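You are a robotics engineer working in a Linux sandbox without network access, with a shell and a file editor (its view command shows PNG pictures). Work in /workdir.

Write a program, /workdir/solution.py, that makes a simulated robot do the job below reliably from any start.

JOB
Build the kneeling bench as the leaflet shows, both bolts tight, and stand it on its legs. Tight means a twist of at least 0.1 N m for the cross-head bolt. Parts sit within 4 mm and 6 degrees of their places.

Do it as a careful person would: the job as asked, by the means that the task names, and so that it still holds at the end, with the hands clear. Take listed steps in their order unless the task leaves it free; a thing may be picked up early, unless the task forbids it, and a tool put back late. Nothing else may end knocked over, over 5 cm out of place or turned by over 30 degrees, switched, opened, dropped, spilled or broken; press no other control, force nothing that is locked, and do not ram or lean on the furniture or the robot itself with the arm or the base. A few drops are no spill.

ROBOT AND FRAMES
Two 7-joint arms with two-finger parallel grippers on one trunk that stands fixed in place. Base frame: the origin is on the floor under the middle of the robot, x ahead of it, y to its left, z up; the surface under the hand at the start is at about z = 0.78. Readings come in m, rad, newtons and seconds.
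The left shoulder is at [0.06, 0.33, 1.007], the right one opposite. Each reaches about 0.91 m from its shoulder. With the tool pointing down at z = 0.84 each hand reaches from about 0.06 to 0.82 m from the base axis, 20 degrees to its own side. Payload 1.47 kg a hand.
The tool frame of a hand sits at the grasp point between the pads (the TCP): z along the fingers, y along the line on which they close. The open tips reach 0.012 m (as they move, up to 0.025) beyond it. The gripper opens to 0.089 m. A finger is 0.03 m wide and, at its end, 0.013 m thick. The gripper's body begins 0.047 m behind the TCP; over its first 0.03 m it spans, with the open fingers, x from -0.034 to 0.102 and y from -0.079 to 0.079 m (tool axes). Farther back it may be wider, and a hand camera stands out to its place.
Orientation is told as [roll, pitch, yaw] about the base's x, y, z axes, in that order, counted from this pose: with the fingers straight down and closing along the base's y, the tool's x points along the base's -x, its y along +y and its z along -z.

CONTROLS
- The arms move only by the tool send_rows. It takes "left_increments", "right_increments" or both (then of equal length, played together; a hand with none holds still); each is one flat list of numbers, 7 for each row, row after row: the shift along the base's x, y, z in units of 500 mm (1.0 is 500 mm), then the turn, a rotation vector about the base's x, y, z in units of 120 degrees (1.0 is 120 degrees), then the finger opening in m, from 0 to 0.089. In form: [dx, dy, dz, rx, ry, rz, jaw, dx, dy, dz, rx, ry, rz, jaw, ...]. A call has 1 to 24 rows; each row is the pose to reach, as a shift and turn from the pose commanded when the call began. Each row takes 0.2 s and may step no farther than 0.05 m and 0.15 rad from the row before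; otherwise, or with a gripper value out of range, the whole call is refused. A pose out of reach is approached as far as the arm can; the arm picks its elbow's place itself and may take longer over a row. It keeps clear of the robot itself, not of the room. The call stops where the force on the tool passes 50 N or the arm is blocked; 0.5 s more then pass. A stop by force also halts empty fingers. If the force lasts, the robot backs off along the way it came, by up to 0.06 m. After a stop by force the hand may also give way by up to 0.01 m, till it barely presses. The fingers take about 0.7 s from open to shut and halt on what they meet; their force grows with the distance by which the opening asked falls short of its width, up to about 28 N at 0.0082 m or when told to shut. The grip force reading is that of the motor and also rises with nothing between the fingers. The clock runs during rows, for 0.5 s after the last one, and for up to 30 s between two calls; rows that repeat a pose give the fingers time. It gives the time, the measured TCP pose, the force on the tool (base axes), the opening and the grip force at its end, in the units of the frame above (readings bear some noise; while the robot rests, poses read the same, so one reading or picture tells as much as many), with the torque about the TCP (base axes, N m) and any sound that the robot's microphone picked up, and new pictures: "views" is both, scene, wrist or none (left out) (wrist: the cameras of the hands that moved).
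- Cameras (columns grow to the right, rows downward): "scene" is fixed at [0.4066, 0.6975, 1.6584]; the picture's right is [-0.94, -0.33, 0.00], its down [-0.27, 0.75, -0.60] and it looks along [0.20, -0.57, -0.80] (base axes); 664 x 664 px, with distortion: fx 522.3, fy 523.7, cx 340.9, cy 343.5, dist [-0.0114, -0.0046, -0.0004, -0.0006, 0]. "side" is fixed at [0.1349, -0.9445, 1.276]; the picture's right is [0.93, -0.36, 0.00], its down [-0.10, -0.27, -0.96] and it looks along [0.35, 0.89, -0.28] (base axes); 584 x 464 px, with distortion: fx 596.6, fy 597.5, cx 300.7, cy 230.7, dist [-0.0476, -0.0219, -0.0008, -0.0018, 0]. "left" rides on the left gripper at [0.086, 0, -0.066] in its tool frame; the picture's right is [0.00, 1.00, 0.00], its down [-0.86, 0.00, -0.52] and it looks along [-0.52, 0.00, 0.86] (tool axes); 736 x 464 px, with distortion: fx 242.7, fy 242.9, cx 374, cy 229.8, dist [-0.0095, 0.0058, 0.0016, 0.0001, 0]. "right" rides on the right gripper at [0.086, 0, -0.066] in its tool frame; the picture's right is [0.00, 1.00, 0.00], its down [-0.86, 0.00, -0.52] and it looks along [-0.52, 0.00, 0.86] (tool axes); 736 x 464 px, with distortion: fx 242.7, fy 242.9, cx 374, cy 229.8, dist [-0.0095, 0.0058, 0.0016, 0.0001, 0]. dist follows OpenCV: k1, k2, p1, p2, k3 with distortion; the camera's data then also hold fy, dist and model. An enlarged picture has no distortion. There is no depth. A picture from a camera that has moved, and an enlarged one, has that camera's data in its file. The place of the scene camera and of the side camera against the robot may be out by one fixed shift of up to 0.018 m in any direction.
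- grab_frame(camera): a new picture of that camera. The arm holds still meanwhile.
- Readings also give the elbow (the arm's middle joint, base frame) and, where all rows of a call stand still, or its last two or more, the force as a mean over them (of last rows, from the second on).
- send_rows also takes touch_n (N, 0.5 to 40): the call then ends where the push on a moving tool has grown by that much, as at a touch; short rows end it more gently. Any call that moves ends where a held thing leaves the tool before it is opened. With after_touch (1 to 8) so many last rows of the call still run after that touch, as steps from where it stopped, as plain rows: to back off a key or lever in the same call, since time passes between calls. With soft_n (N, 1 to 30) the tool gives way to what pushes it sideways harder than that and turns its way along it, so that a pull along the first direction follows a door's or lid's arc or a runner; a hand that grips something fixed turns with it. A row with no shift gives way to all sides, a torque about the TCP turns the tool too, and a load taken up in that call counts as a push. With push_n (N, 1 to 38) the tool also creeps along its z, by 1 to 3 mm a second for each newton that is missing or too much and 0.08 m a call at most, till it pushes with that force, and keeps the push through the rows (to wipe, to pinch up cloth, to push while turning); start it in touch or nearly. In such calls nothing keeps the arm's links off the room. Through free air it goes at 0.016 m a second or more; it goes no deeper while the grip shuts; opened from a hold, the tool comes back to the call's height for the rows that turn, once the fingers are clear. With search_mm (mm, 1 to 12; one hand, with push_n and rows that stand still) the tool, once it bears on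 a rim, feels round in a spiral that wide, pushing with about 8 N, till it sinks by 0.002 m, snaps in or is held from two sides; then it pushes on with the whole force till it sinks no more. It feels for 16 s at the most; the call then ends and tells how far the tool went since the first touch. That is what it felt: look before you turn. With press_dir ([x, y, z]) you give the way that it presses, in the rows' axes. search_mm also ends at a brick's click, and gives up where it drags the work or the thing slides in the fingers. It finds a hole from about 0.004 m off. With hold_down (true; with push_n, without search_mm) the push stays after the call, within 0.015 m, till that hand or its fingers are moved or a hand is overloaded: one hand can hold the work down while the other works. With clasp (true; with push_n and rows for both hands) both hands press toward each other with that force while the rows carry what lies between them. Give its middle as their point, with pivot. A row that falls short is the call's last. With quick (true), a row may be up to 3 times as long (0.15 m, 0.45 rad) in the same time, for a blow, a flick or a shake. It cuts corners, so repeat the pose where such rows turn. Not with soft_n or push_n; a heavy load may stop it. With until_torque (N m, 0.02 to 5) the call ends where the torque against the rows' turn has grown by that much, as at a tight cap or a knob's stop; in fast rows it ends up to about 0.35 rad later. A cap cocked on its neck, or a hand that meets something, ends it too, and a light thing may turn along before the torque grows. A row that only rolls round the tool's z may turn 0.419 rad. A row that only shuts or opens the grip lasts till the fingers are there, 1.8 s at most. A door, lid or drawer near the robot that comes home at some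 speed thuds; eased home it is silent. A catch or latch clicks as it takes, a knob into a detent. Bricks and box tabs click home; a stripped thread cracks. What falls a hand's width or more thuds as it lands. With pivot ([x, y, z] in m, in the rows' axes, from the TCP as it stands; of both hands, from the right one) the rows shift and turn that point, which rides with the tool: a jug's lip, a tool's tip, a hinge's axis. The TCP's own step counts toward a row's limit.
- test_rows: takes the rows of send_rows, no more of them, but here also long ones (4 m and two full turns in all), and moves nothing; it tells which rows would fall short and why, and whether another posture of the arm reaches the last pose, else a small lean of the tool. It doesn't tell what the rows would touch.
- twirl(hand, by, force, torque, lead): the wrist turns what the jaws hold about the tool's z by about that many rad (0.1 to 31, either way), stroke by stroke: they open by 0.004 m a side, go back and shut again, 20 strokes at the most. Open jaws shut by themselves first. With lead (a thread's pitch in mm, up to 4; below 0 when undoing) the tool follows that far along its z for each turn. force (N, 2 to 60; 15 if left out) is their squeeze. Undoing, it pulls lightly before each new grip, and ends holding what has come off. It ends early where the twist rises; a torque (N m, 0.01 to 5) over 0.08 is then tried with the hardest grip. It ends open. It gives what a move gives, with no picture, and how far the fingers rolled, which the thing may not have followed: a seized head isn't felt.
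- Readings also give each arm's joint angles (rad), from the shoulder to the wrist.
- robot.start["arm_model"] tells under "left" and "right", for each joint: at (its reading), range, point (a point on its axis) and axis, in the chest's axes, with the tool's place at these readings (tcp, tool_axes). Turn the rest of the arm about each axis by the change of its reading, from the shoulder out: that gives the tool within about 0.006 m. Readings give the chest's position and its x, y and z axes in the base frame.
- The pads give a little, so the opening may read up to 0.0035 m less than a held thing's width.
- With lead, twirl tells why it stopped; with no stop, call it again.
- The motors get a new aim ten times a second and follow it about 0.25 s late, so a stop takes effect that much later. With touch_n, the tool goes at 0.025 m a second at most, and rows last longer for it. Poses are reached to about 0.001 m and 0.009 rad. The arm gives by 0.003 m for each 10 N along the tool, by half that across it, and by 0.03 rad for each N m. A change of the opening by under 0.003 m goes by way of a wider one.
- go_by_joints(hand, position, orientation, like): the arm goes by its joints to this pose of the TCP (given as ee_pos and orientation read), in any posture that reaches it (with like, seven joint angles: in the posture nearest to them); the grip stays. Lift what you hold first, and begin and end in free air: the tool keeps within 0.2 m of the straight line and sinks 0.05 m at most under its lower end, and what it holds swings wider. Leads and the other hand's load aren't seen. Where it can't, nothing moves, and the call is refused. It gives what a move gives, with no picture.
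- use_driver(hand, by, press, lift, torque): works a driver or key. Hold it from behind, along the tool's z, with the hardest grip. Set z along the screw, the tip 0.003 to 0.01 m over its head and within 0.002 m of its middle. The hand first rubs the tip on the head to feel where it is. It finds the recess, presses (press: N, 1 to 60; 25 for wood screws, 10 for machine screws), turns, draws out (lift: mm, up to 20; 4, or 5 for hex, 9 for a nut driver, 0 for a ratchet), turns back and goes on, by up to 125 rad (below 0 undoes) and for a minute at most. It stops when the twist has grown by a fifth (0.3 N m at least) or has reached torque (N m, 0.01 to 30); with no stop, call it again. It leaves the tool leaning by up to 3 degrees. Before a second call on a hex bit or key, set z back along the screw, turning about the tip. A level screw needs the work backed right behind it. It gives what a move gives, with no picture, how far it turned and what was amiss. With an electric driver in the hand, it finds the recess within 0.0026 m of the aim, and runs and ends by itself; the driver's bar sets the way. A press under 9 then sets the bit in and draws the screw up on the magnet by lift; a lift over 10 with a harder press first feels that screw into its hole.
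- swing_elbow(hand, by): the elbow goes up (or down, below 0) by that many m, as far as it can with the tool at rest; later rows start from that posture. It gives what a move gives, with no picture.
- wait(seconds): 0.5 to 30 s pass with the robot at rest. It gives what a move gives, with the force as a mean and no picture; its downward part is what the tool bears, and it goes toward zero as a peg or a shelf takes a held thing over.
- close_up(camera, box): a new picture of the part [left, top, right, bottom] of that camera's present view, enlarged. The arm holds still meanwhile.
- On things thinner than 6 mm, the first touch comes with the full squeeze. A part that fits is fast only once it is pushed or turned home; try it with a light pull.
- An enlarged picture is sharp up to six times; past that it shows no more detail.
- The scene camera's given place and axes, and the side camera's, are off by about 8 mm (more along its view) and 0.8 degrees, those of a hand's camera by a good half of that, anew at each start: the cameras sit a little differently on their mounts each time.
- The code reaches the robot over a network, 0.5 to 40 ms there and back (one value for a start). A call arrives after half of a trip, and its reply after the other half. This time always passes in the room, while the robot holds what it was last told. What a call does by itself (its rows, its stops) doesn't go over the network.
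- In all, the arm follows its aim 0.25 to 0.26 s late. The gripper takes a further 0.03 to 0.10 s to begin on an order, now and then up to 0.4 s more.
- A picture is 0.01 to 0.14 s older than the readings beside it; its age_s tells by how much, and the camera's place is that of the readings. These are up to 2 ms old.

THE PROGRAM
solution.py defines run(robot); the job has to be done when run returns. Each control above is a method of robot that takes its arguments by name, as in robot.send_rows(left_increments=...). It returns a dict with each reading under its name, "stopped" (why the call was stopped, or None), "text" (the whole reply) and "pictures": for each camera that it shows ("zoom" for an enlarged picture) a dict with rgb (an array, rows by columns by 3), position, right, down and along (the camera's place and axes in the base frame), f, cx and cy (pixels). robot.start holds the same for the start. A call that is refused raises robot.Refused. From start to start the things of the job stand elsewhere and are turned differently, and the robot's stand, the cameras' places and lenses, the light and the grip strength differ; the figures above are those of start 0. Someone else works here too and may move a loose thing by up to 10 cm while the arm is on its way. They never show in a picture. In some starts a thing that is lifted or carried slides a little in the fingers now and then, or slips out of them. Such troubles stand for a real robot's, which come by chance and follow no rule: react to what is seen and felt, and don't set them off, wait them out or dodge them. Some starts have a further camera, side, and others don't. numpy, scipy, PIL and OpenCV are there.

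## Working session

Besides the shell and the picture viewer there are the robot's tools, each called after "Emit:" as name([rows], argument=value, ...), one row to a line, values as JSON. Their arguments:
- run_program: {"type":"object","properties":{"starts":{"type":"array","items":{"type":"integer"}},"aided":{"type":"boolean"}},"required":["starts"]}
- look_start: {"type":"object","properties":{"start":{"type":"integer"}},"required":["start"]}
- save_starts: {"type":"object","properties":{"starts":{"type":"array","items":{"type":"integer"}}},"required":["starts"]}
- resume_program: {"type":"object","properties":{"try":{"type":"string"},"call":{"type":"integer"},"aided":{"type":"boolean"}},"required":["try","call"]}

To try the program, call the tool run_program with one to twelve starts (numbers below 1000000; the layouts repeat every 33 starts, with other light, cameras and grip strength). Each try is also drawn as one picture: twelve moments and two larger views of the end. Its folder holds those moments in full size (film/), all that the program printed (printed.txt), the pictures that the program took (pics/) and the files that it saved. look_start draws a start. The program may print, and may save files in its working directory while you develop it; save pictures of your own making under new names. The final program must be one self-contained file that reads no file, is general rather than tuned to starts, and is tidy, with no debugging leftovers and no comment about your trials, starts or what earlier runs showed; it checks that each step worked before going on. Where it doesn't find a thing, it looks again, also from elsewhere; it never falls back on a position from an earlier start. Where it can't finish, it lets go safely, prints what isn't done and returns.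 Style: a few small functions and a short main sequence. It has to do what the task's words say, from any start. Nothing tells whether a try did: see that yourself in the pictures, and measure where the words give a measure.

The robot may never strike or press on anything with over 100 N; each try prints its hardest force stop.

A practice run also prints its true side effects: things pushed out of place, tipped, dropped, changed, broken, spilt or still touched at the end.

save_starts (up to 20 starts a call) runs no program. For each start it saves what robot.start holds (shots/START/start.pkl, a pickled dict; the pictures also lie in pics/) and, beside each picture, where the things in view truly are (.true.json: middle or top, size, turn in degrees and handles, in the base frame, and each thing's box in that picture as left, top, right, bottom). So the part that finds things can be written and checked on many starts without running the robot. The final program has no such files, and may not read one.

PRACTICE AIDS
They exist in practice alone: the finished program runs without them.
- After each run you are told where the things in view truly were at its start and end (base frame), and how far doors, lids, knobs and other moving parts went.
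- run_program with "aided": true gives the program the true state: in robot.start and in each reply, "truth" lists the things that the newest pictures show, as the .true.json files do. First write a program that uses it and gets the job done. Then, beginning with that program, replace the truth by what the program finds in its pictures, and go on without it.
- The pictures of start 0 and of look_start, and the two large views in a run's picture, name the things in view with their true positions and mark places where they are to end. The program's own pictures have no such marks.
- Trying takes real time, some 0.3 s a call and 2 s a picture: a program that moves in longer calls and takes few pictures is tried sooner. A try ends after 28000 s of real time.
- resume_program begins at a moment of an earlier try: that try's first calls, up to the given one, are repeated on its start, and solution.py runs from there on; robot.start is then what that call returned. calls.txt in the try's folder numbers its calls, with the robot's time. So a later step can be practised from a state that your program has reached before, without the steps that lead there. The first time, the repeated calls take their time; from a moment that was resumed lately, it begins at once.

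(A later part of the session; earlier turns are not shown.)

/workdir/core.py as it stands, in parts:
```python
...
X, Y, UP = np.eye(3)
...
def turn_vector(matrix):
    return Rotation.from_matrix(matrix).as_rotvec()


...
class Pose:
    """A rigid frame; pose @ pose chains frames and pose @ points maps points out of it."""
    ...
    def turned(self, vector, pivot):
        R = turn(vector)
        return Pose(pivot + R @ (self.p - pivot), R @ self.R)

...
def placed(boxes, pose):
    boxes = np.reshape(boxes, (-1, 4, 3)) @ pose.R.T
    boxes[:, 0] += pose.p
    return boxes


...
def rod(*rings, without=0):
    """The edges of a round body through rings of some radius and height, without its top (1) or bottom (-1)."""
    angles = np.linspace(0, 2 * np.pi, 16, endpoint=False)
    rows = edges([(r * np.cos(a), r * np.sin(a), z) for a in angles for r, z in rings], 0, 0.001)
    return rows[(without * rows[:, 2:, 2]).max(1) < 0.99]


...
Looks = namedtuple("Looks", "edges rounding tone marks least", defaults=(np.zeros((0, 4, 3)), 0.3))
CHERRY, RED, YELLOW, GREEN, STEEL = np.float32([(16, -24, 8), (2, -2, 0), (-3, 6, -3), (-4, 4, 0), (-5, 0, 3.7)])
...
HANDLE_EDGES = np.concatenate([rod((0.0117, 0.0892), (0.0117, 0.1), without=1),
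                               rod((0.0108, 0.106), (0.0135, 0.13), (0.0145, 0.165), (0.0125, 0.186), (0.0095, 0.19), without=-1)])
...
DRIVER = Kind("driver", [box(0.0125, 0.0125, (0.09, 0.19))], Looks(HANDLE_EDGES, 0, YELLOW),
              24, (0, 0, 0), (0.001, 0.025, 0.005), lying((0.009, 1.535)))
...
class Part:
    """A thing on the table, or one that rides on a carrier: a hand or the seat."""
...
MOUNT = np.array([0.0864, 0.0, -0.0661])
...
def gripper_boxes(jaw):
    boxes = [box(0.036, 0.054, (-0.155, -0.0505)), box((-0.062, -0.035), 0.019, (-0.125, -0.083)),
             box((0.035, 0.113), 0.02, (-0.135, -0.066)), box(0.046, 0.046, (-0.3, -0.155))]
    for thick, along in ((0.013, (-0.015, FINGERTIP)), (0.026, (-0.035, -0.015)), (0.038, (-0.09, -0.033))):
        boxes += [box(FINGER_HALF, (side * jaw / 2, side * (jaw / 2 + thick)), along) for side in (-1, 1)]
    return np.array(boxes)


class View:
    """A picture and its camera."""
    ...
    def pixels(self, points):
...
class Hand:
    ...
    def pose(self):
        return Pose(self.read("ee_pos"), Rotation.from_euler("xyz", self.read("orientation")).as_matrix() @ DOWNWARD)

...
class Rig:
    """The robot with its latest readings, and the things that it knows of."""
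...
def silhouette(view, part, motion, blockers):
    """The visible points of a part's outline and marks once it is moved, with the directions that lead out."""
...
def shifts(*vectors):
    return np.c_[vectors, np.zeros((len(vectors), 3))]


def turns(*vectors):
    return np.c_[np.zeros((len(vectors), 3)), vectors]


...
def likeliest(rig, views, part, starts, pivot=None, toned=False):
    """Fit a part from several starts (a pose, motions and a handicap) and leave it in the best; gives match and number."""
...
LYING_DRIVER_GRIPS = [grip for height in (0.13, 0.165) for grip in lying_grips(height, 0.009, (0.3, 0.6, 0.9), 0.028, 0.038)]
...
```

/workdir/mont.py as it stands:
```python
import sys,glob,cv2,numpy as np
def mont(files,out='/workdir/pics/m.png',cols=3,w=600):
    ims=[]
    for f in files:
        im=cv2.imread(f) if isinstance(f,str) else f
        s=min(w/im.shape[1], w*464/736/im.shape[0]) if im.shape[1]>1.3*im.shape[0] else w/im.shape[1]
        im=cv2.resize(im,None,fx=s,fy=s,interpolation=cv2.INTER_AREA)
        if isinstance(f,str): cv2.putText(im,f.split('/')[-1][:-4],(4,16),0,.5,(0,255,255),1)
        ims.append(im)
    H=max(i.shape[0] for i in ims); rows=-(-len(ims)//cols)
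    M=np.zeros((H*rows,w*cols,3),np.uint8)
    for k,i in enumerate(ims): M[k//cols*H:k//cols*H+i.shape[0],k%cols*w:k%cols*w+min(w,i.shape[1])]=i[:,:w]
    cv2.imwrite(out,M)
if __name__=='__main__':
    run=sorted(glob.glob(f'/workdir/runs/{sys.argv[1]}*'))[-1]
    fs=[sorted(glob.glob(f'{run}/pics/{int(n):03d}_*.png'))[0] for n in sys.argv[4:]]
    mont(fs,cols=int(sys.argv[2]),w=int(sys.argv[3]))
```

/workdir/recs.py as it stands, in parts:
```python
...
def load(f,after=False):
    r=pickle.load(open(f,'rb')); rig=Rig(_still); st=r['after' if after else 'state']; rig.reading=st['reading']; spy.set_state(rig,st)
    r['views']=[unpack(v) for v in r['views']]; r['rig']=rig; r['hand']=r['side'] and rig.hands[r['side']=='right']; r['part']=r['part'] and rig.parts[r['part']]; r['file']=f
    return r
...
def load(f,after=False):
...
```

View /workdir/pics/m.png

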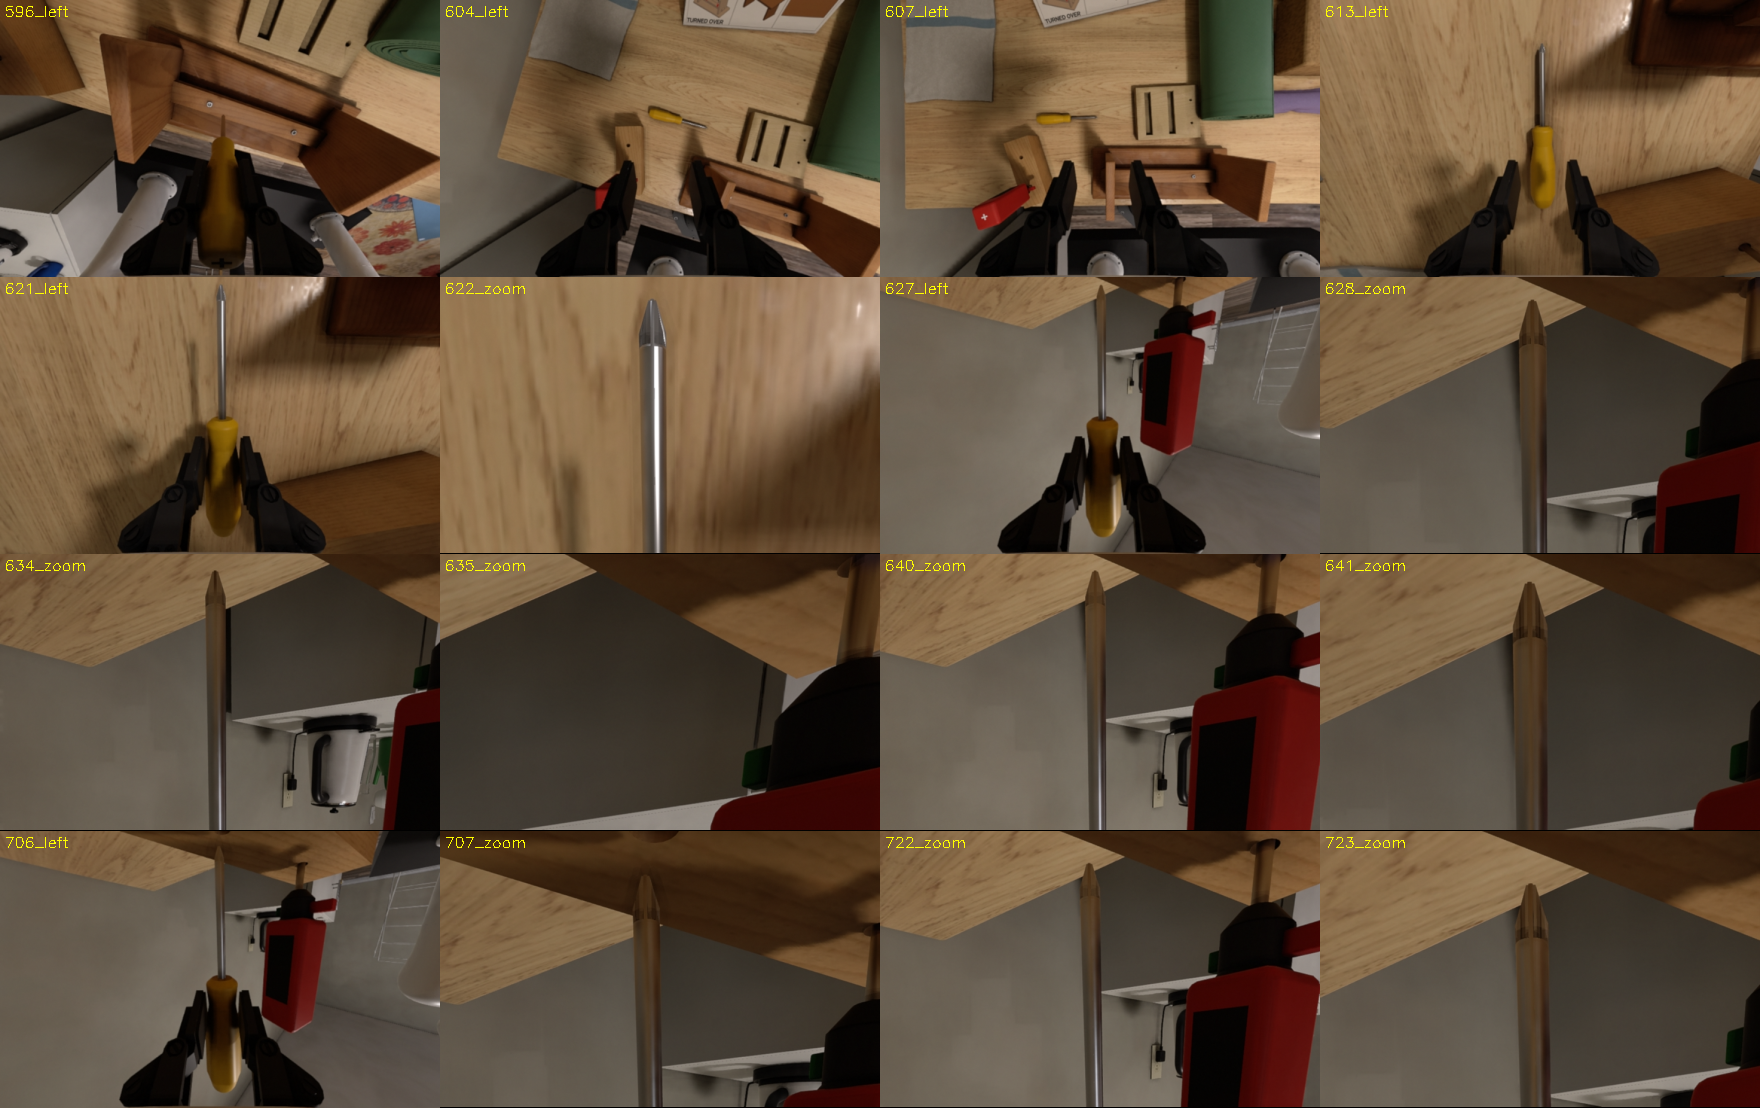

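View /workdir/pics/m2.png

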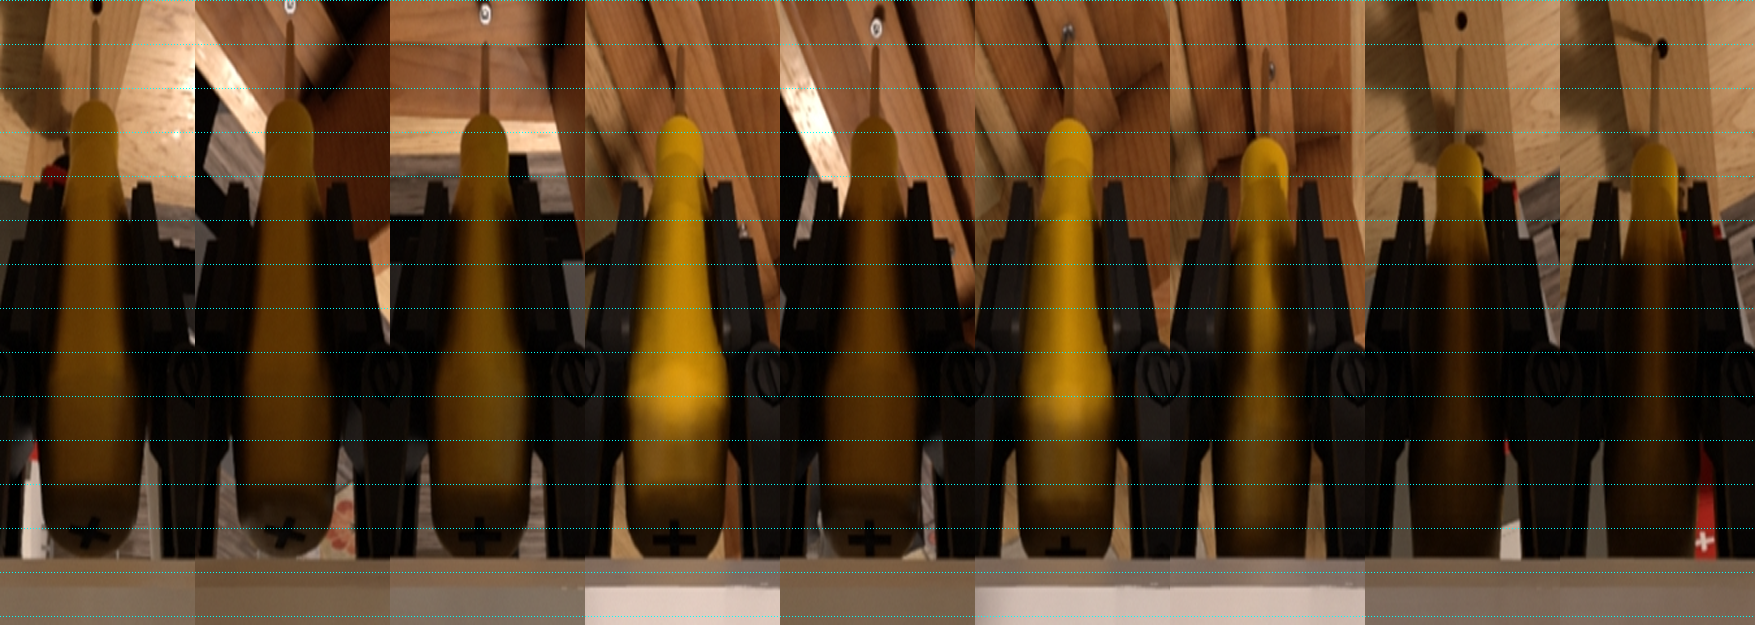

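```bash
cd /workdir && python mont.py 054_start23 4 440 706 707 709 710 786 787 789 790 867 868 944 945; cat t_tip.py | head -60; awk '$2>828 && $2<906 {printf "%s:%s ", $1,$2}' runs/054_start23/calls.txt
```

```text
from recs import *
import sys,copy
from multiprocessing import Pool
def one(f):
    r=load(f); a=load(f,True); p=r['part']; h=r['hand']; rig=r['rig']
    if len(r['views'])<6: return
    rig.reading=a['rig'].reading; old=a['part'].pose; before=p.pose; tool=h.pose
    rig.one(SHAFT).put(p.pose,p)
    V=r['views'][0:6:2]; riding=[copy.copy(V[-1]) for _ in V]
    for q,v in zip(riding,V): q.colours=v.colours
    shaft, swings = rig.one(SHAFT), turns(tool.y * 0.05, tool.x * 0.02)
    starts = [(p.pose.turned(tool.y * pitch, h.pose.p), swings, abs(pitch)) for pitch in (0, 0.08, -0.08)]
    m,k=likeliest(rig, riding, shaft, starts, h.pose.p); new=shaft.pose if m>SURE else before
    try: e,_,t=terr(r,new); eo,_,_=terr(r,old)
    except ValueError: return
    tl=lambda P:np.degrees(np.arccos(min(1,P.z[2])))
    if length(new.p-old.p)>.002 or m<.5: return f"{f.split('/')[-3][1:]} {f.split('/')[-1][:3]} q{m:.2f} k{k} tip moved {length(new.p-old.p)*1000:.0f} err old {eo.round(0)} new {e.round(0)} tilt {tl(old):.0f}>{tl(new):.0f} true {t['tilt']}"
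if __name__=='__main__':
    F=[f for pat in sys.argv[1:] for f in files('bit_driver',pat)]
    with Pool(2) as P:
        for l in P.imap(one,F):
            if l: print(l)
    print(len(F))
574:828.3 575:830.6 576:830.6 577:830.7 578:831.8 579:834.1 580:835.0 581:835.7 582:836.6 583:836.6 584:836.6 585:838.4 586:838.4 587:838.4 588:839.3 589:839.3 590:839.4 591:841.6 592:842.3 593:844.0 594:845.1 595:845.8 596:846.5 597:847.2 598:848.9 599:850.1 600:850.8 601:851.5 602:852.2 603:853.9 604:855.1 605:855.8 606:856.5 607:857.3 608:859.0 609:860.2 610:860.9 611:861.6 612:863.3 613:864.5 614:865.2 615:866.0 616:866.7 617:868.4 618:869.5 619:870.2 620:870.9 621:871.6 622:873.6 623:874.8 624:875.5 625:876.2 626:877.9 627:879.1 628:879.8 629:880.5 630:882.0 631:882.6 632:883.4 633:885.1 634:886.2 635:886.9 636:887.6 637:889.0 638:889.7 639:890.4 640:891.1 641:892.8 642:894.0 643:894.7 644:895.4 645:896.1 646:897.8 647:899.0 648:899.7 649:900.4 650:901.1 651:902.9 652:903.6 653:903.6 654:903.6 655:905.0 656:905.0 657:905.0 
```

View /workdir/pics/m.png

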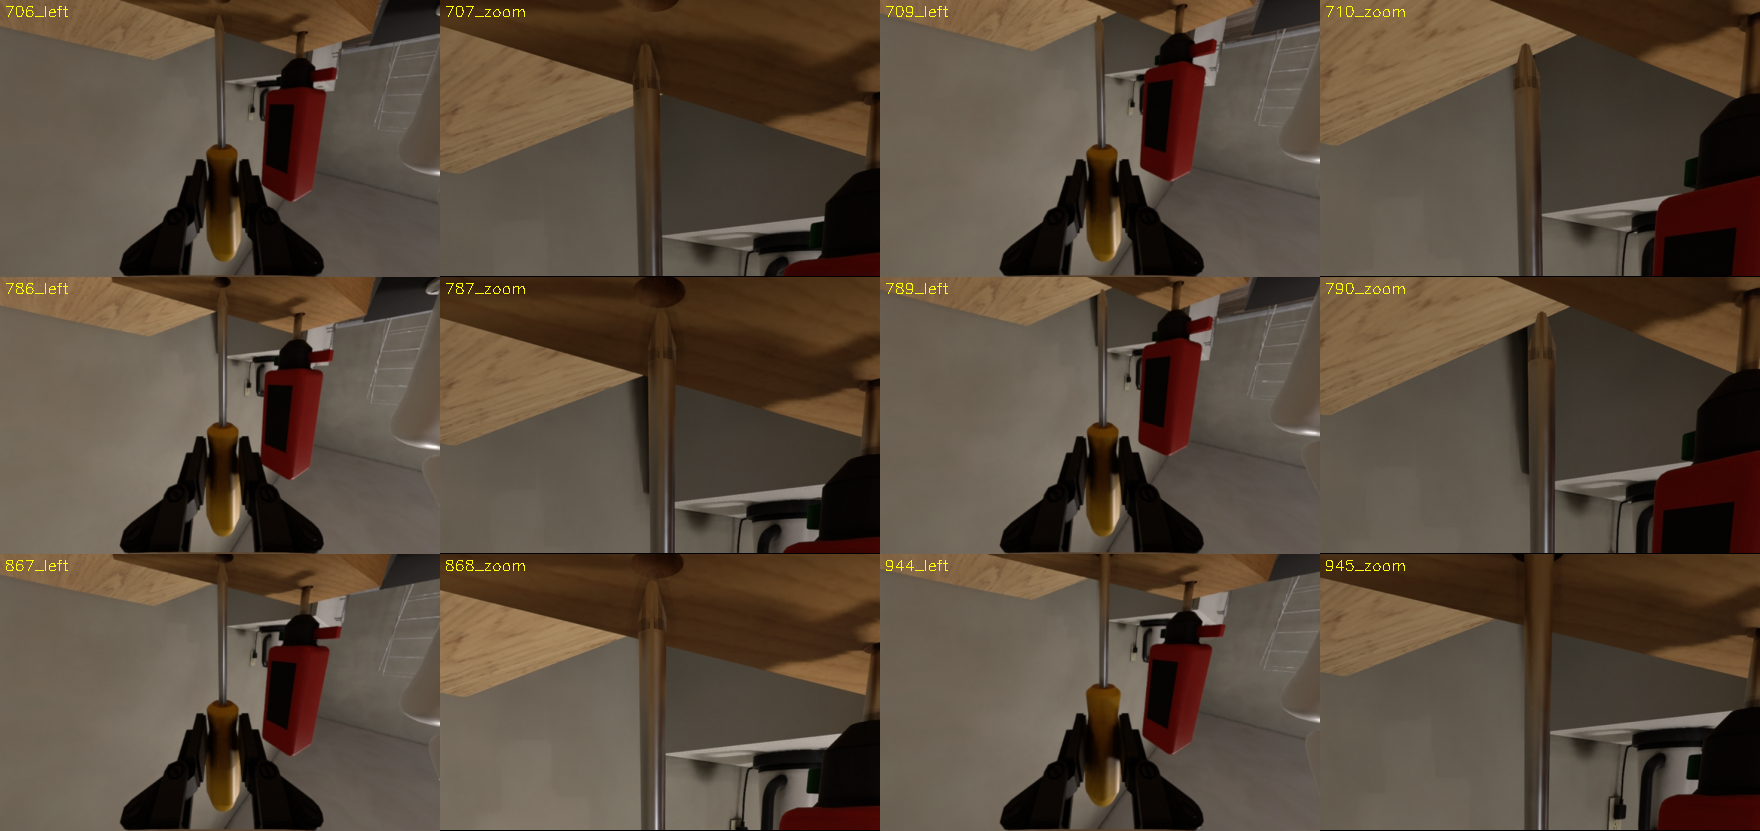

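```bash
cd /workdir && sed -n 1,72p src/e_fit.py; cat > un.py <<'E'
import json,glob,cv2,numpy as np,types
from core import *
def pic(run,n):
    f=sorted(glob.glob(f'/workdir/runs/{run}/pics/{n:03d}_*.png'))[0]
    j=json.load(open(f[:-3]+'json')); j['rgb']=cv2.imread(f)[...,::-1].copy(); j['position']=np.array(j['position']); return j
M=Pose(MOUNT,np.array([[0,1,0],[-0.857,0,-0.515],[-0.515,0,0.857]]).T)
M=Pose(MOUNT,Rotation.from_matrix(M.R).as_matrix())
def view(run,n,jaw=0.028):
    v=View(pic(run,n)); v.tool=v.camera@M.inv; v.in_front=placed(gripper_boxes(jaw),v.tool); return v
def draw(v,part,col=(0,255,0),im=None,s=1):
    im=cv2.resize(v.rgb[...,::-1],None,fx=s,fy=s) if im is None else im
    r=silhouette(v,part,Pose(),np.zeros((0,4,3)))
    for p in v.pixels(r[0]): cv2.circle(im,tuple(int((x+.5)*s) for x in p),1,col,-1)
    return im
class R0:
    def __init__(s,parts): s.parts=parts
    boxes=Rig.boxes; all=Rig.all; one=Rig.one; fitted=Rig.fitted
E
```

```text
# ---------------------------------------------------------------- fitting a thing's outline to pictures

BY_CHANCE, SURE = 0.25, 0.45


def silhouette(view, part, motion, blockers):
    """The visible points of a part's outline and marks once it is moved, with the directions that lead out."""
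    looks, pose = part.kind.looks, motion @ part.pose
    points, tangents, *faces = placed(looks.edges, pose).transpose(1, 0, 2)
    rays = unit(points - view.camera.p)
    outward = unit(cross(tangents, rays))
    outward *= np.sign((outward * (faces[0] + faces[1])).sum(1))[:, None]
    keep = (faces[0] * rays).sum(1) * (faces[1] * rays).sum(1) < 0
    points, outward = (points + looks.rounding * outward)[keep], outward[keep]
    marks, tangents, normals, _ = placed(looks.marks, pose).transpose(1, 0, 2)
    rays = unit(marks - view.camera.p)
    keep = (normals * rays).sum(1) < -0.2
    points, outward = np.r_[points, marks[keep]], np.r_[outward, unit(cross(tangents, rays))[keep]]
    keep = view.shows(points, blockers)
    return points[keep], outward[keep]


def edge_profiles(view, points, outward, reach, tone):
    """How much each place on lines across the outline looks like an edge (of a tone, if given); with the steps."""
    steps = np.maximum(reach / 44, 0.6 * length(points - view.camera.p) / view.f[0])
    lines = points[:, None] + (steps[:, None] * np.arange(-48, 49))[..., None] * outward[:, None]
    colours = np.exp(view.sample(view.colours, lines))
    drop = np.nan_to_num(ndimage.correlate1d(colours, [0.2, 0.4, 0.4, 0, -0.4, -0.4, -0.2], axis=1)
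                         / ndimage.correlate1d(colours, np.ones(17) / 17, axis=1))
    contrast = length(drop) / 0.2
    if tone is None:
        return contrast / (0.6 + contrast) * np.square(contrast / (ndimage.maximum_filter1d(contrast, 7) + 1e-9)), steps
    return 0.6 * (drop @ tone) / (1 + np.abs(drop @ tone)) + 0.4 * contrast / (1 + contrast), steps


@functools.lru_cache
def trial_moves(count):
    """Trial weights for so many motions: none, each motion by itself, and a fixed scatter of mixtures."""
    single = (np.linspace(-1, 1, 16)[:, None, None] * np.eye(count)).reshape(-1, count)
    scatter = np.random.default_rng(0).uniform(-1, 1, (400 * count, count))
    return np.concatenate([np.zeros((1, count)), single, scatter, scatter[::3] / 2])


def fit(rig, views, parts, motions, pivot, rounds=9, toned=False):
    """Move parts together until their outlines lie on edges in the pictures; gives motion, match and points seen.

    Each row of motions is the farthest shift and turn (about a pivot) to try in one direction."""
    motion, trials = Pose(), trial_moves(len(motions))
    for scale in 0.62 ** np.arange(rounds):
        score, count = np.zeros(len(trials)), 0
        for view, part in itertools.product(views, parts):
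            others = [placed(other.boxes, motion) if other in parts else other.boxes
                      for other in rig.parts[1:] if other is not part]
            points, outward = silhouette(view, part, motion, np.concatenate(others + [np.zeros((0, 4, 3))]))
            if len(points):
                slopes = scale * np.c_[outward, cross(points - motion @ pivot, outward)] @ motions.T
                tone = part.kind.looks.tone if toned else None
                table, steps = edge_profiles(view, points, outward, np.abs(slopes).sum(1), tone)
                slack = np.median(np.maximum(np.abs(slopes).sum(1) / 7, 0.0004) / steps)
                table = ndimage.gaussian_filter1d(ndimage.maximum_filter1d(table, 1 + 2 * int(slack)), 0.3 + slack / 2)
                places = (trials @ (slopes / steps[:, None]).T + 48 + 97 * np.arange(len(points))).astype(np.float32)
                whole, table = places.astype(int), table.ravel()
                score += (table[whole] + (places - whole) * (table[whole + 1] - table[whole])).sum(1)
                count += len(points)
        best = np.argmax(score - 0.002 * count * scale * length(trials))
        step = scale * trials[best] @ motions
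        motion = motion.turned(step[3:], motion @ pivot) + step[:3]
    return motion, score[best] / (count + 10), count


def shifts(*vectors):
```

```bash
cd /workdir && cat > t_x.py <<'E'
from un import *
from mont import mont
WHOLE=DRIVER._replace(looks=Looks(np.concatenate([HANDLE_EDGES,rod((0.0006,0),(0.003,0.01),(0.003,0.085),without=1),]),0,YELLOW),name='x')
run='054_start23'; ims=[]
grip=LYING_DRIVER_GRIPS[0]
for n in (621,627,706,709,786,789,867):
    V=[view(run,n),view(run,n+1)]; tool=V[0].tool
    out=[]
    for g in LYING_DRIVER_GRIPS[:2]:
        p=Part(WHOLE,tool@g.pose.inv); rig=R0([None,p])
        if (p.lead-tool.p)@tool.x<0: continue
        before=p.pose
        pads=tool@(0.012*UP)
        mo=np.r_[shifts(tool.y*.002,tool.x*.006,tool.z*.006),turns(tool.y*.05,before.z*0+tool.z*.02)]
        m,k=likeliest(rig,V,p,[(before.turned(tool.y*a,pads),mo,0) for a in (-.2,-.1,0,.1,.2)],pads)
        d=p.pose@before.inv
        print(n,round(m,2),k,'pitch %.3f'%(turn_vector(d.R)@tool.y),'shift',(tool.R.T@(d@pads-pads)*1000).round(1),'axis',p.pose.z.round(3),'tip',p.lead.round(4))
        ims+=[draw(v,p) for v in V]
mont(ims[:8],cols=4,w=440)
E
OMP_NUM_THREADS=1 python t_x.py
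```

```text
Traceback (most recent call last):
  File "/workdir/t_x.py", line 15, in <module>
    m,k=likeliest(rig,V,p,[(before.turned(tool.y*a,pads),mo,0) for a in (-.2,-.1,0,.1,.2)],pads)
        ~~~~~~~~~^^^^^^^^^^^^^^^^^^^^^^^^^^^^^^^^^^^^^^^^^^^^^^^^^^^^^^^^^^^^^^^^^^^^^^^^^^^^^^^
  File "/workdir/core.py", line 835, in likeliest
    motion, match, count = fit(rig, views, with_riders(rig, part), motions, centre, toned=toned)
                                           ~~~~~~~~~~~^^^^^^^^^^^
  File "/workdir/core.py", line 819, in with_riders
    return [part] + [other for other in rig.parts if other.carrier is part and other.kind is not SHAFT]
                                                     ^^^^^^^^^^^^^
AttributeError: 'NoneType' object has no attribute 'carrier'
```

View /workdir/pics/m.png

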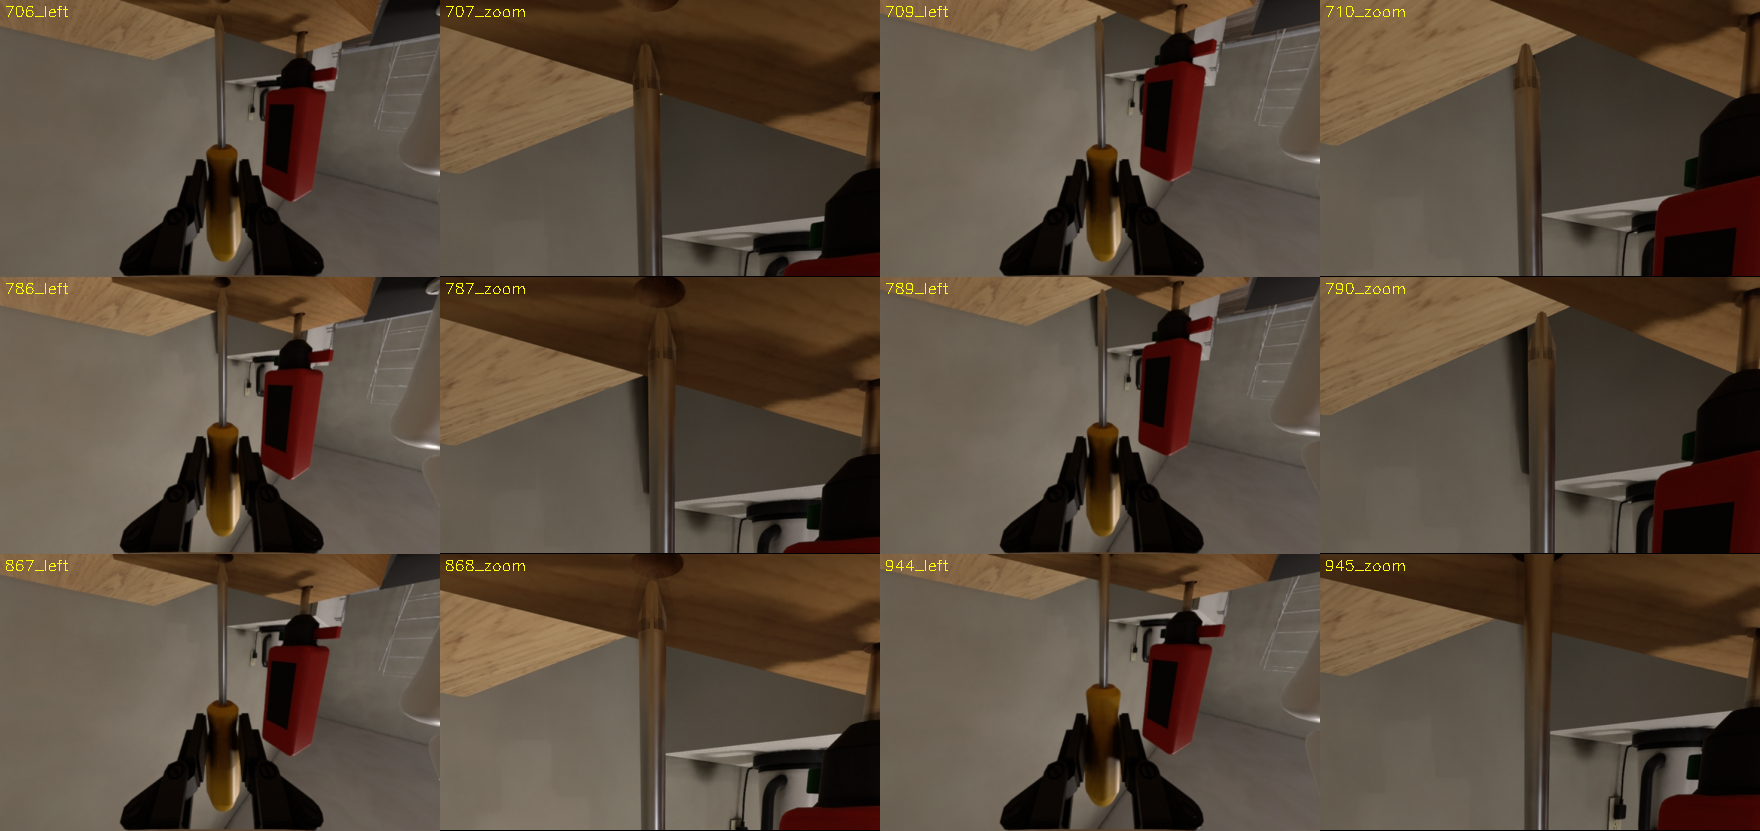

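```bash
cd /workdir && sed -i 's/R0(\[None,p\])/R0([Part(TABLE_TOP,flat(UP*TABLE)),p])/' t_x.py && OMP_NUM_THREADS=1 python t_x.py
```

```text
621 0.64 3 pitch 0.013 shift [-2.5 -1.  -1.9] axis [-0.025  0.999  0.033] tip [0.5896 0.3467 0.8301]
627 0.65 3 pitch 0.011 shift [-2.4 -1.2 -2. ] axis [-0.007  0.007  1.   ] tip [0.4708 0.5556 0.8778]
706 0.62 2 pitch 0.005 shift [-5.4 -1.1 -2. ] axis [-0.017 -0.012  1.   ] tip [0.4711 0.5614 0.8573]
709 0.64 2 pitch 0.007 shift [-5.7 -1.  -1.8] axis [-0.001 -0.02   1.   ] tip [0.4705 0.5586 0.8762]
786 0.64 2 pitch 0.051 shift [-6.2 -0.7 -3. ] axis [-0.027  0.024  0.999] tip [0.4736 0.5564 0.8538]
789 0.65 2 pitch 0.046 shift [-6.6 -0.8 -2.5] axis [-0.006  0.014  1.   ] tip [0.4724 0.5532 0.8773]
867 0.64 3 pitch 0.084 shift [-7.2 -0.9 -3.1] axis [-0.015  0.011  1.   ] tip [0.4745 0.557  0.8534]
```

```bash
cd /workdir && ls runs/054_start23/film | tr '\n' ' '; python - <<'E'
import glob
from mont import mont
fs=sorted(glob.glob('/workdir/runs/054_start23/film/*'))
mont([f for f in fs if '895' in f or '1046' in f][:4] or fs[-4:],cols=2,w=700)
E
awk '$2>912 && $2<980 {printf "%.1f ", $2-l} {l=$2}' runs/054_start23/calls.txt
```

```text
00_0s.png 01_39s.png 02_74s.png 03_145s.png 04_203s.png 05_285s.png 06_399s.png 07_552s.png 08_724s.png 09_895s.png 10_1046s.png 11_1172s.png 1.8 0.0 0.0 0.9 0.0 0.0 2.3 0.7 0.7 1.7 1.2 0.9 1.7 1.2 0.7 0.7 1.7 1.2 0.7 0.7 0.7 1.7 1.1 0.7 0.7 1.8 1.2 0.7 0.7 0.7 1.7 1.2 0.7 0.7 0.9 2.1 1.2 0.8 0.7 1.7 1.2 0.7 0.7 0.7 1.5 0.7 0.7 0.7 1.7 1.2 0.7 0.7 0.7 1.4 0.7 0.7 1.9 1.2 0.7 0.7 0.7 1.4 0.7 0.7 1.7 1.2 0.8 0.0 0.0 1.3 0.0 0.0 
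```

View /workdir/pics/m.png

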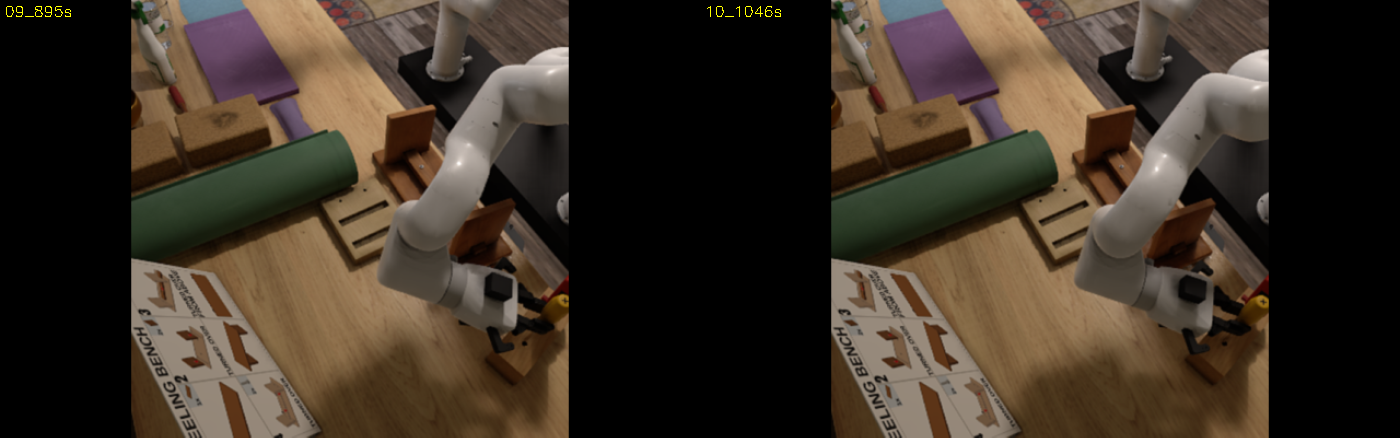

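```bash
cd /workdir && python - <<'E'
import glob
for r in sorted(glob.glob('/workdir/runs/054_*')):
    L=[l.split() for l in open(r+'/calls.txt')]
    T=[float(l[1]) for l in L]; K=[l[3][0] for l in L]
    s=''.join(K); i=s.rfind('sccsccscc')
    print(r[-7:], ' '.join('%.1f%s'%(T[j]-T[j-1],K[j]) for j in range(i+9,min(i+19,len(L)))))
E
cat shots/3/pics/000_scene.true.json 2>/dev/null | python -c "
import json,sys
for t in json.load(sys.stdin):
    if 'driver' in t['name'] or 'block' in t['name']: print({k:v for k,v in t.items() if k!='box'})"; grep -l "does not go in" runs/05*/printed.txt runs/04*/printed.txt | xargs grep -H "driver does not go" | head; sed -n '/^def glide/,/^def /p' src/a_geometry.py
```

```text
start20 2.4s 0.7s 1.7s 3.3s 0.9s 1.7s 0.1g 0.0c 1.9s 1.9s
start21 2.6s 0.7s 0.7s 1.7s 2.1s 0.9s 0.7s 0.7s 1.8s 2.0s
start22 2.6s 0.7s 1.7s 3.3s 0.9s 1.7s 0.1g 0.0c 1.9s 1.9s
start23 2.4s 0.7s 1.7s 1.3s 0.7s 0.7s 1.7s 1.2s 0.7s 0.7s
start24 2.5s 0.8s 0.7s 1.7s 3.4s 0.9s 1.8s 0.0g 0.1c 2.2s
start25 2.6s 0.7s 1.7s 3.4s 1.1s 1.9s 0.0g 0.0c 1.8s 1.7s
start26 2.6s 0.7s 0.7s 1.7s 4.1s 0.9s 1.7s 0.0g 0.0c 2.4s
start27 2.5s 1.7s 3.3s 0.9s 1.7s 0.0g 0.0c 2.3s 2.4s 0.6t
start28 2.5s 0.7s 1.7s 3.4s 0.9s 1.7s 0.0g 0.1c 2.1s 2.0s
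start29 2.6s 0.7s 1.8s 3.3s 0.9s 1.8s 0.0g 0.0c 1.9s 2.0s
start30 2.5s 2.5s 0.8s 0.0c 0.2c 2.6s 0.0c 0.1c 2.2s 2.1s
start31 2.4s 1.8s 3.3s 0.9s 1.8s 0.0g 0.0c 1.7s 1.7s 0.6t
runs/054_start21/printed.txt:Trouble with tightening the bolts: the driver does not go in
runs/054_start23/printed.txt:Trouble with tightening the bolts: the driver does not go in
runs/054_start23/printed.txt:Trouble with tightening the bolts: the driver does not go in
runs/054_start23/printed.txt:Trouble with tightening the bolts: the driver does not go in
runs/054_start23/printed.txt:Trouble with tightening the bolts: the driver does not go in
runs/047_start106/printed.txt:Trouble with tightening the bolts: the driver does not go in
runs/047_start106/printed.txt:Trouble with tightening the bolts: the driver does not go in
runs/048_start137/printed.txt:screw True 0.812; Trouble with tightening the bolts: the driver does not go in
runs/049_start171/printed.txt:Trouble with tightening the bolts: the driver does not go in
runs/049_start171/printed.txt:Trouble with tightening the bolts: the driver does not go in
def glide(start, goal, speed, spin=0.0, pivot=None):
    """Poses, one a row, from start to goal; spin is the part of the turn made about the vertical."""
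    swing = turn_vector(goal.R @ (turn(UP * spin) @ start.R).T)
    arm = np.zeros(3) if pivot is None else start.inv @ pivot
    shift, angle = goal @ arm - start @ arm, abs(spin) + length(swing)
    rows = max((length(shift) + angle * length(arm)) / (0.2 * speed), angle / min(0.13, speed), 1e-3)
    steps = np.ones(int(np.ceil(rows)))
    if len(steps) > 2:
        steps = np.r_[0.4, steps, 0.4]
    parts = np.cumsum(steps)[:, None] / steps.sum()
    turns = turn(parts * swing) @ turn(parts * UP * spin) @ start.R
    return [Pose(start @ arm + part * shift - R @ arm, R) for part, R in zip(parts, turns)]


def box(*limits):Traceback (most recent call last):
  File "<string>", line 4, in <module>
    if 'driver' in t['name'] or 'block' in t['name']: print({k:v for k,v in t.items() if k!='box'})
                   ~^^^^^^^^
TypeError: string indices must be integers, not 'str'
```

```bash
cd /workdir && cat watch.py | head -70; grep -n "does not go in" runs/048_start137/log.txt runs/047_start106/log.txt | head -5; python - <<'E'
import json
d=json.load(open('/workdir/shots/3/pics/000_scene.true.json'))
T=d if isinstance(d,list) else d.get('things',d)
for t in (T if isinstance(T,list) else T.items()):
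    s=str(t)
    if 'driver' in s or 'block' in s: print(s[:400])
E
```

```text
"""logging-only wrappers round the perception"""
import spy,core,builtins
from spy import *
STACK=[]
old_look=Hand.look
def look(self,*a,**k):
    v=old_look(self,*a,**k)
    for s in STACK: s['views'].append(v); s['truth']=list(spy.SPY.truth)+s['truth']
    return v
Hand.look=look
old_fit=core.fit
def fit_(*a,**k):
    m,q,n=old_fit(*a,**k)
    if STACK: STACK[-1]['q'].append(round(float(q),2))
    return m,q,n
core.fit=fit_
def newest(T):
    out=[]
    for t in T:
        if not any(o['name']==t['name'] and length(np.subtract(o['centre'],t['centre']))<.02 for o in out): out.append(t)
    return out
def watch(name,tag,get,limit=2.5):
    f=getattr(core,name)
    def g(*a,**k):
        hand=a[0] if isinstance(a[0],Hand) else None; rig=hand.rig if hand else a[0]
        s=dict(views=[v for x in a if isinstance(x,list) for v in x],truth=list(spy.SPY.truth) if any(isinstance(x,list) for x in a) else [],q=[]); b=state(rig); STACK.append(s)
        was={p:p.pose for p in rig.parts}; parts=get(*a) if name not in('survey','find_seat') else None
        try: return f(*a,**k)
        finally:
            STACK.pop(); T=newest(s['truth']); parts=get(*a) if parts is None else parts
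            record(tag,rig,hand,parts[0] if parts and name!='survey' else None,s['views'],b,T)
            for p in parts:
                d=miss(p,T); mv=length(p.pose@CENTRE[p.kind.name]-was[p]@CENTRE[p.kind.name])*1000 if p in was else 0
                line=f"{tag} {p.kind.name} moved {mv:.1f} {err(p,T)} q {s['q'][:2]} max {max(s['q'],default=0)}"
                log(f'#{spy.SPY.k}',line,'fitted' if p.fitted else '')
                if d is not None and length(d)>limit: print(f'#{spy.SPY.k}',line[:95])
    setattr(core,name,g)
watch('find_seat','findseat',lambda rig:rig.all(SEAT))
watch('survey','survey',lambda rig:[p for p in rig.parts if p.kind.name in NAMES],3)
watch('sight','sight',lambda h,p:[p])
watch('sight_held','held',lambda h:[h.held] if h.held else [],5)
watch('sight_seat','seat',lambda h,*a:[h.rig.seat])
watch('inspect','inspect',lambda h,k=None:h.rig.fitted(k)+[h.rig.seat],3)
watch('seat_stays','stays',lambda h,*a:[h.rig.seat])
watch('sight_tip','bit',lambda h,t:[h.held],6)
watch('locate','locate',lambda rig,p,*a:[p],0)
trace('drop_in','carry_over','lower_leg','close_on','let_go','insert','drive','feel','lay_flat','put_back','screw','draw_tight','roll_bench','relay','recover','back_away','put_driver_back')

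TROUBLES=[0]; T0=time.time(); LIMIT=[6,3000]
class Abort(BaseException): pass
def print_(*a):
    builtins.print(*[str(x)[:130] for x in a]); log('PRINT',*a); TROUBLES[0]+=1
    if sys.exc_info()[1]:
        log([f.name for f in traceback.extract_tb(sys.exc_info()[2]) if f.name!='g'])
        if TROUBLES[0]>=LIMIT[0] or time.time()-T0>LIMIT[1]: raise Abort()
core.print=print_
old_raise=Hand.raise_elbow
def raise_elbow(h):
    n,e,p=spy.SPY.n,h.read('elbow'),h.pose; old_raise(h)
    if spy.SPY.n>n: log('  elbow',h.side,e,h.read('elbow'),'tool moved',length(h.pose.p-p.p).round(4),h.rig.reading['stopped'])
Hand.raise_elbow=raise_elbow

old_turn=core.turn_driver
def turn_(h,b,angle,*a,**k):
    r=old_turn(h,b,angle,*a,**k); d=h.held
    log('STROKE',round(angle,2),r,'miss',((d.pose.p-b.pose.p)*1000)[:2].round(1),'over bar',round((d.pose.p[2]-.828)*1000,1),'aim',b.pose.p,'tip',(d.local.p*1000).round(1),'lean',round(float(np.arccos(min(1,-h.pose.z[2]))),3),'F',h.read('force'),'M',h.read('moment'))
    return r
core.turn_driver=turn_
old_screw=core.screw
def screw_(h,b,*a):
runs/048_start137/log.txt:263:618 908.9 PRINT Trouble with tightening the bolts: the driver does not go in
runs/047_start106/log.txt:305:734 1068.9 PRINT Trouble with tightening the bolts: the driver does not go in
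runs/047_start106/log.txt:330:799 1129.9 PRINT Trouble with tightening the bolts: the driver does not go in
runs/047_start106/log.txt:349:    raise Trouble(f"the {part.kind.name} does not go in")
runs/047_start106/log.txt:350:core.Trouble: the driver does not go in
{'name': 'electric cross screwdriver', 'centre': [0.432, 0.449, 0.939], 'size': [0.042, 0.042, 0.134], 'yaw': -20.0, 'tilt': 0, 'foot_top_z': [0.872, 1.006], 'box': [77, 283, 130, 358]}
{'name': 'cross screwdriver', 'centre': [0.51, 0.421, 0.881], 'size': [0.032, 0.028, 0.19], 'yaw': -20.0, 'tilt': 1, 'foot_top_z': [0.786, 0.976], 'box': [141, 275, 170, 335]}
{'name': 'electric cross screwdriver shaft', 'centre': [0.432, 0.45, 0.835], 'moves': 'turns', 'axis': [0.0, -0.01, 1.0], 'pivot': [0.432, 0.45, 0.786], 'now': 0.0, 'shut_open': [0.0, 360.0], 'box': [116, 358, 122, 364]}
{'name': 'tool block', 'centre': [0.472, 0.435, 0.815], 'size': [0.19, 0.07, 0.07], 'yaw': -20.0, 'tilt': 0, 'foot_top_z': [0.78, 0.85], 'box': [77, 302, 212, 420]}
```

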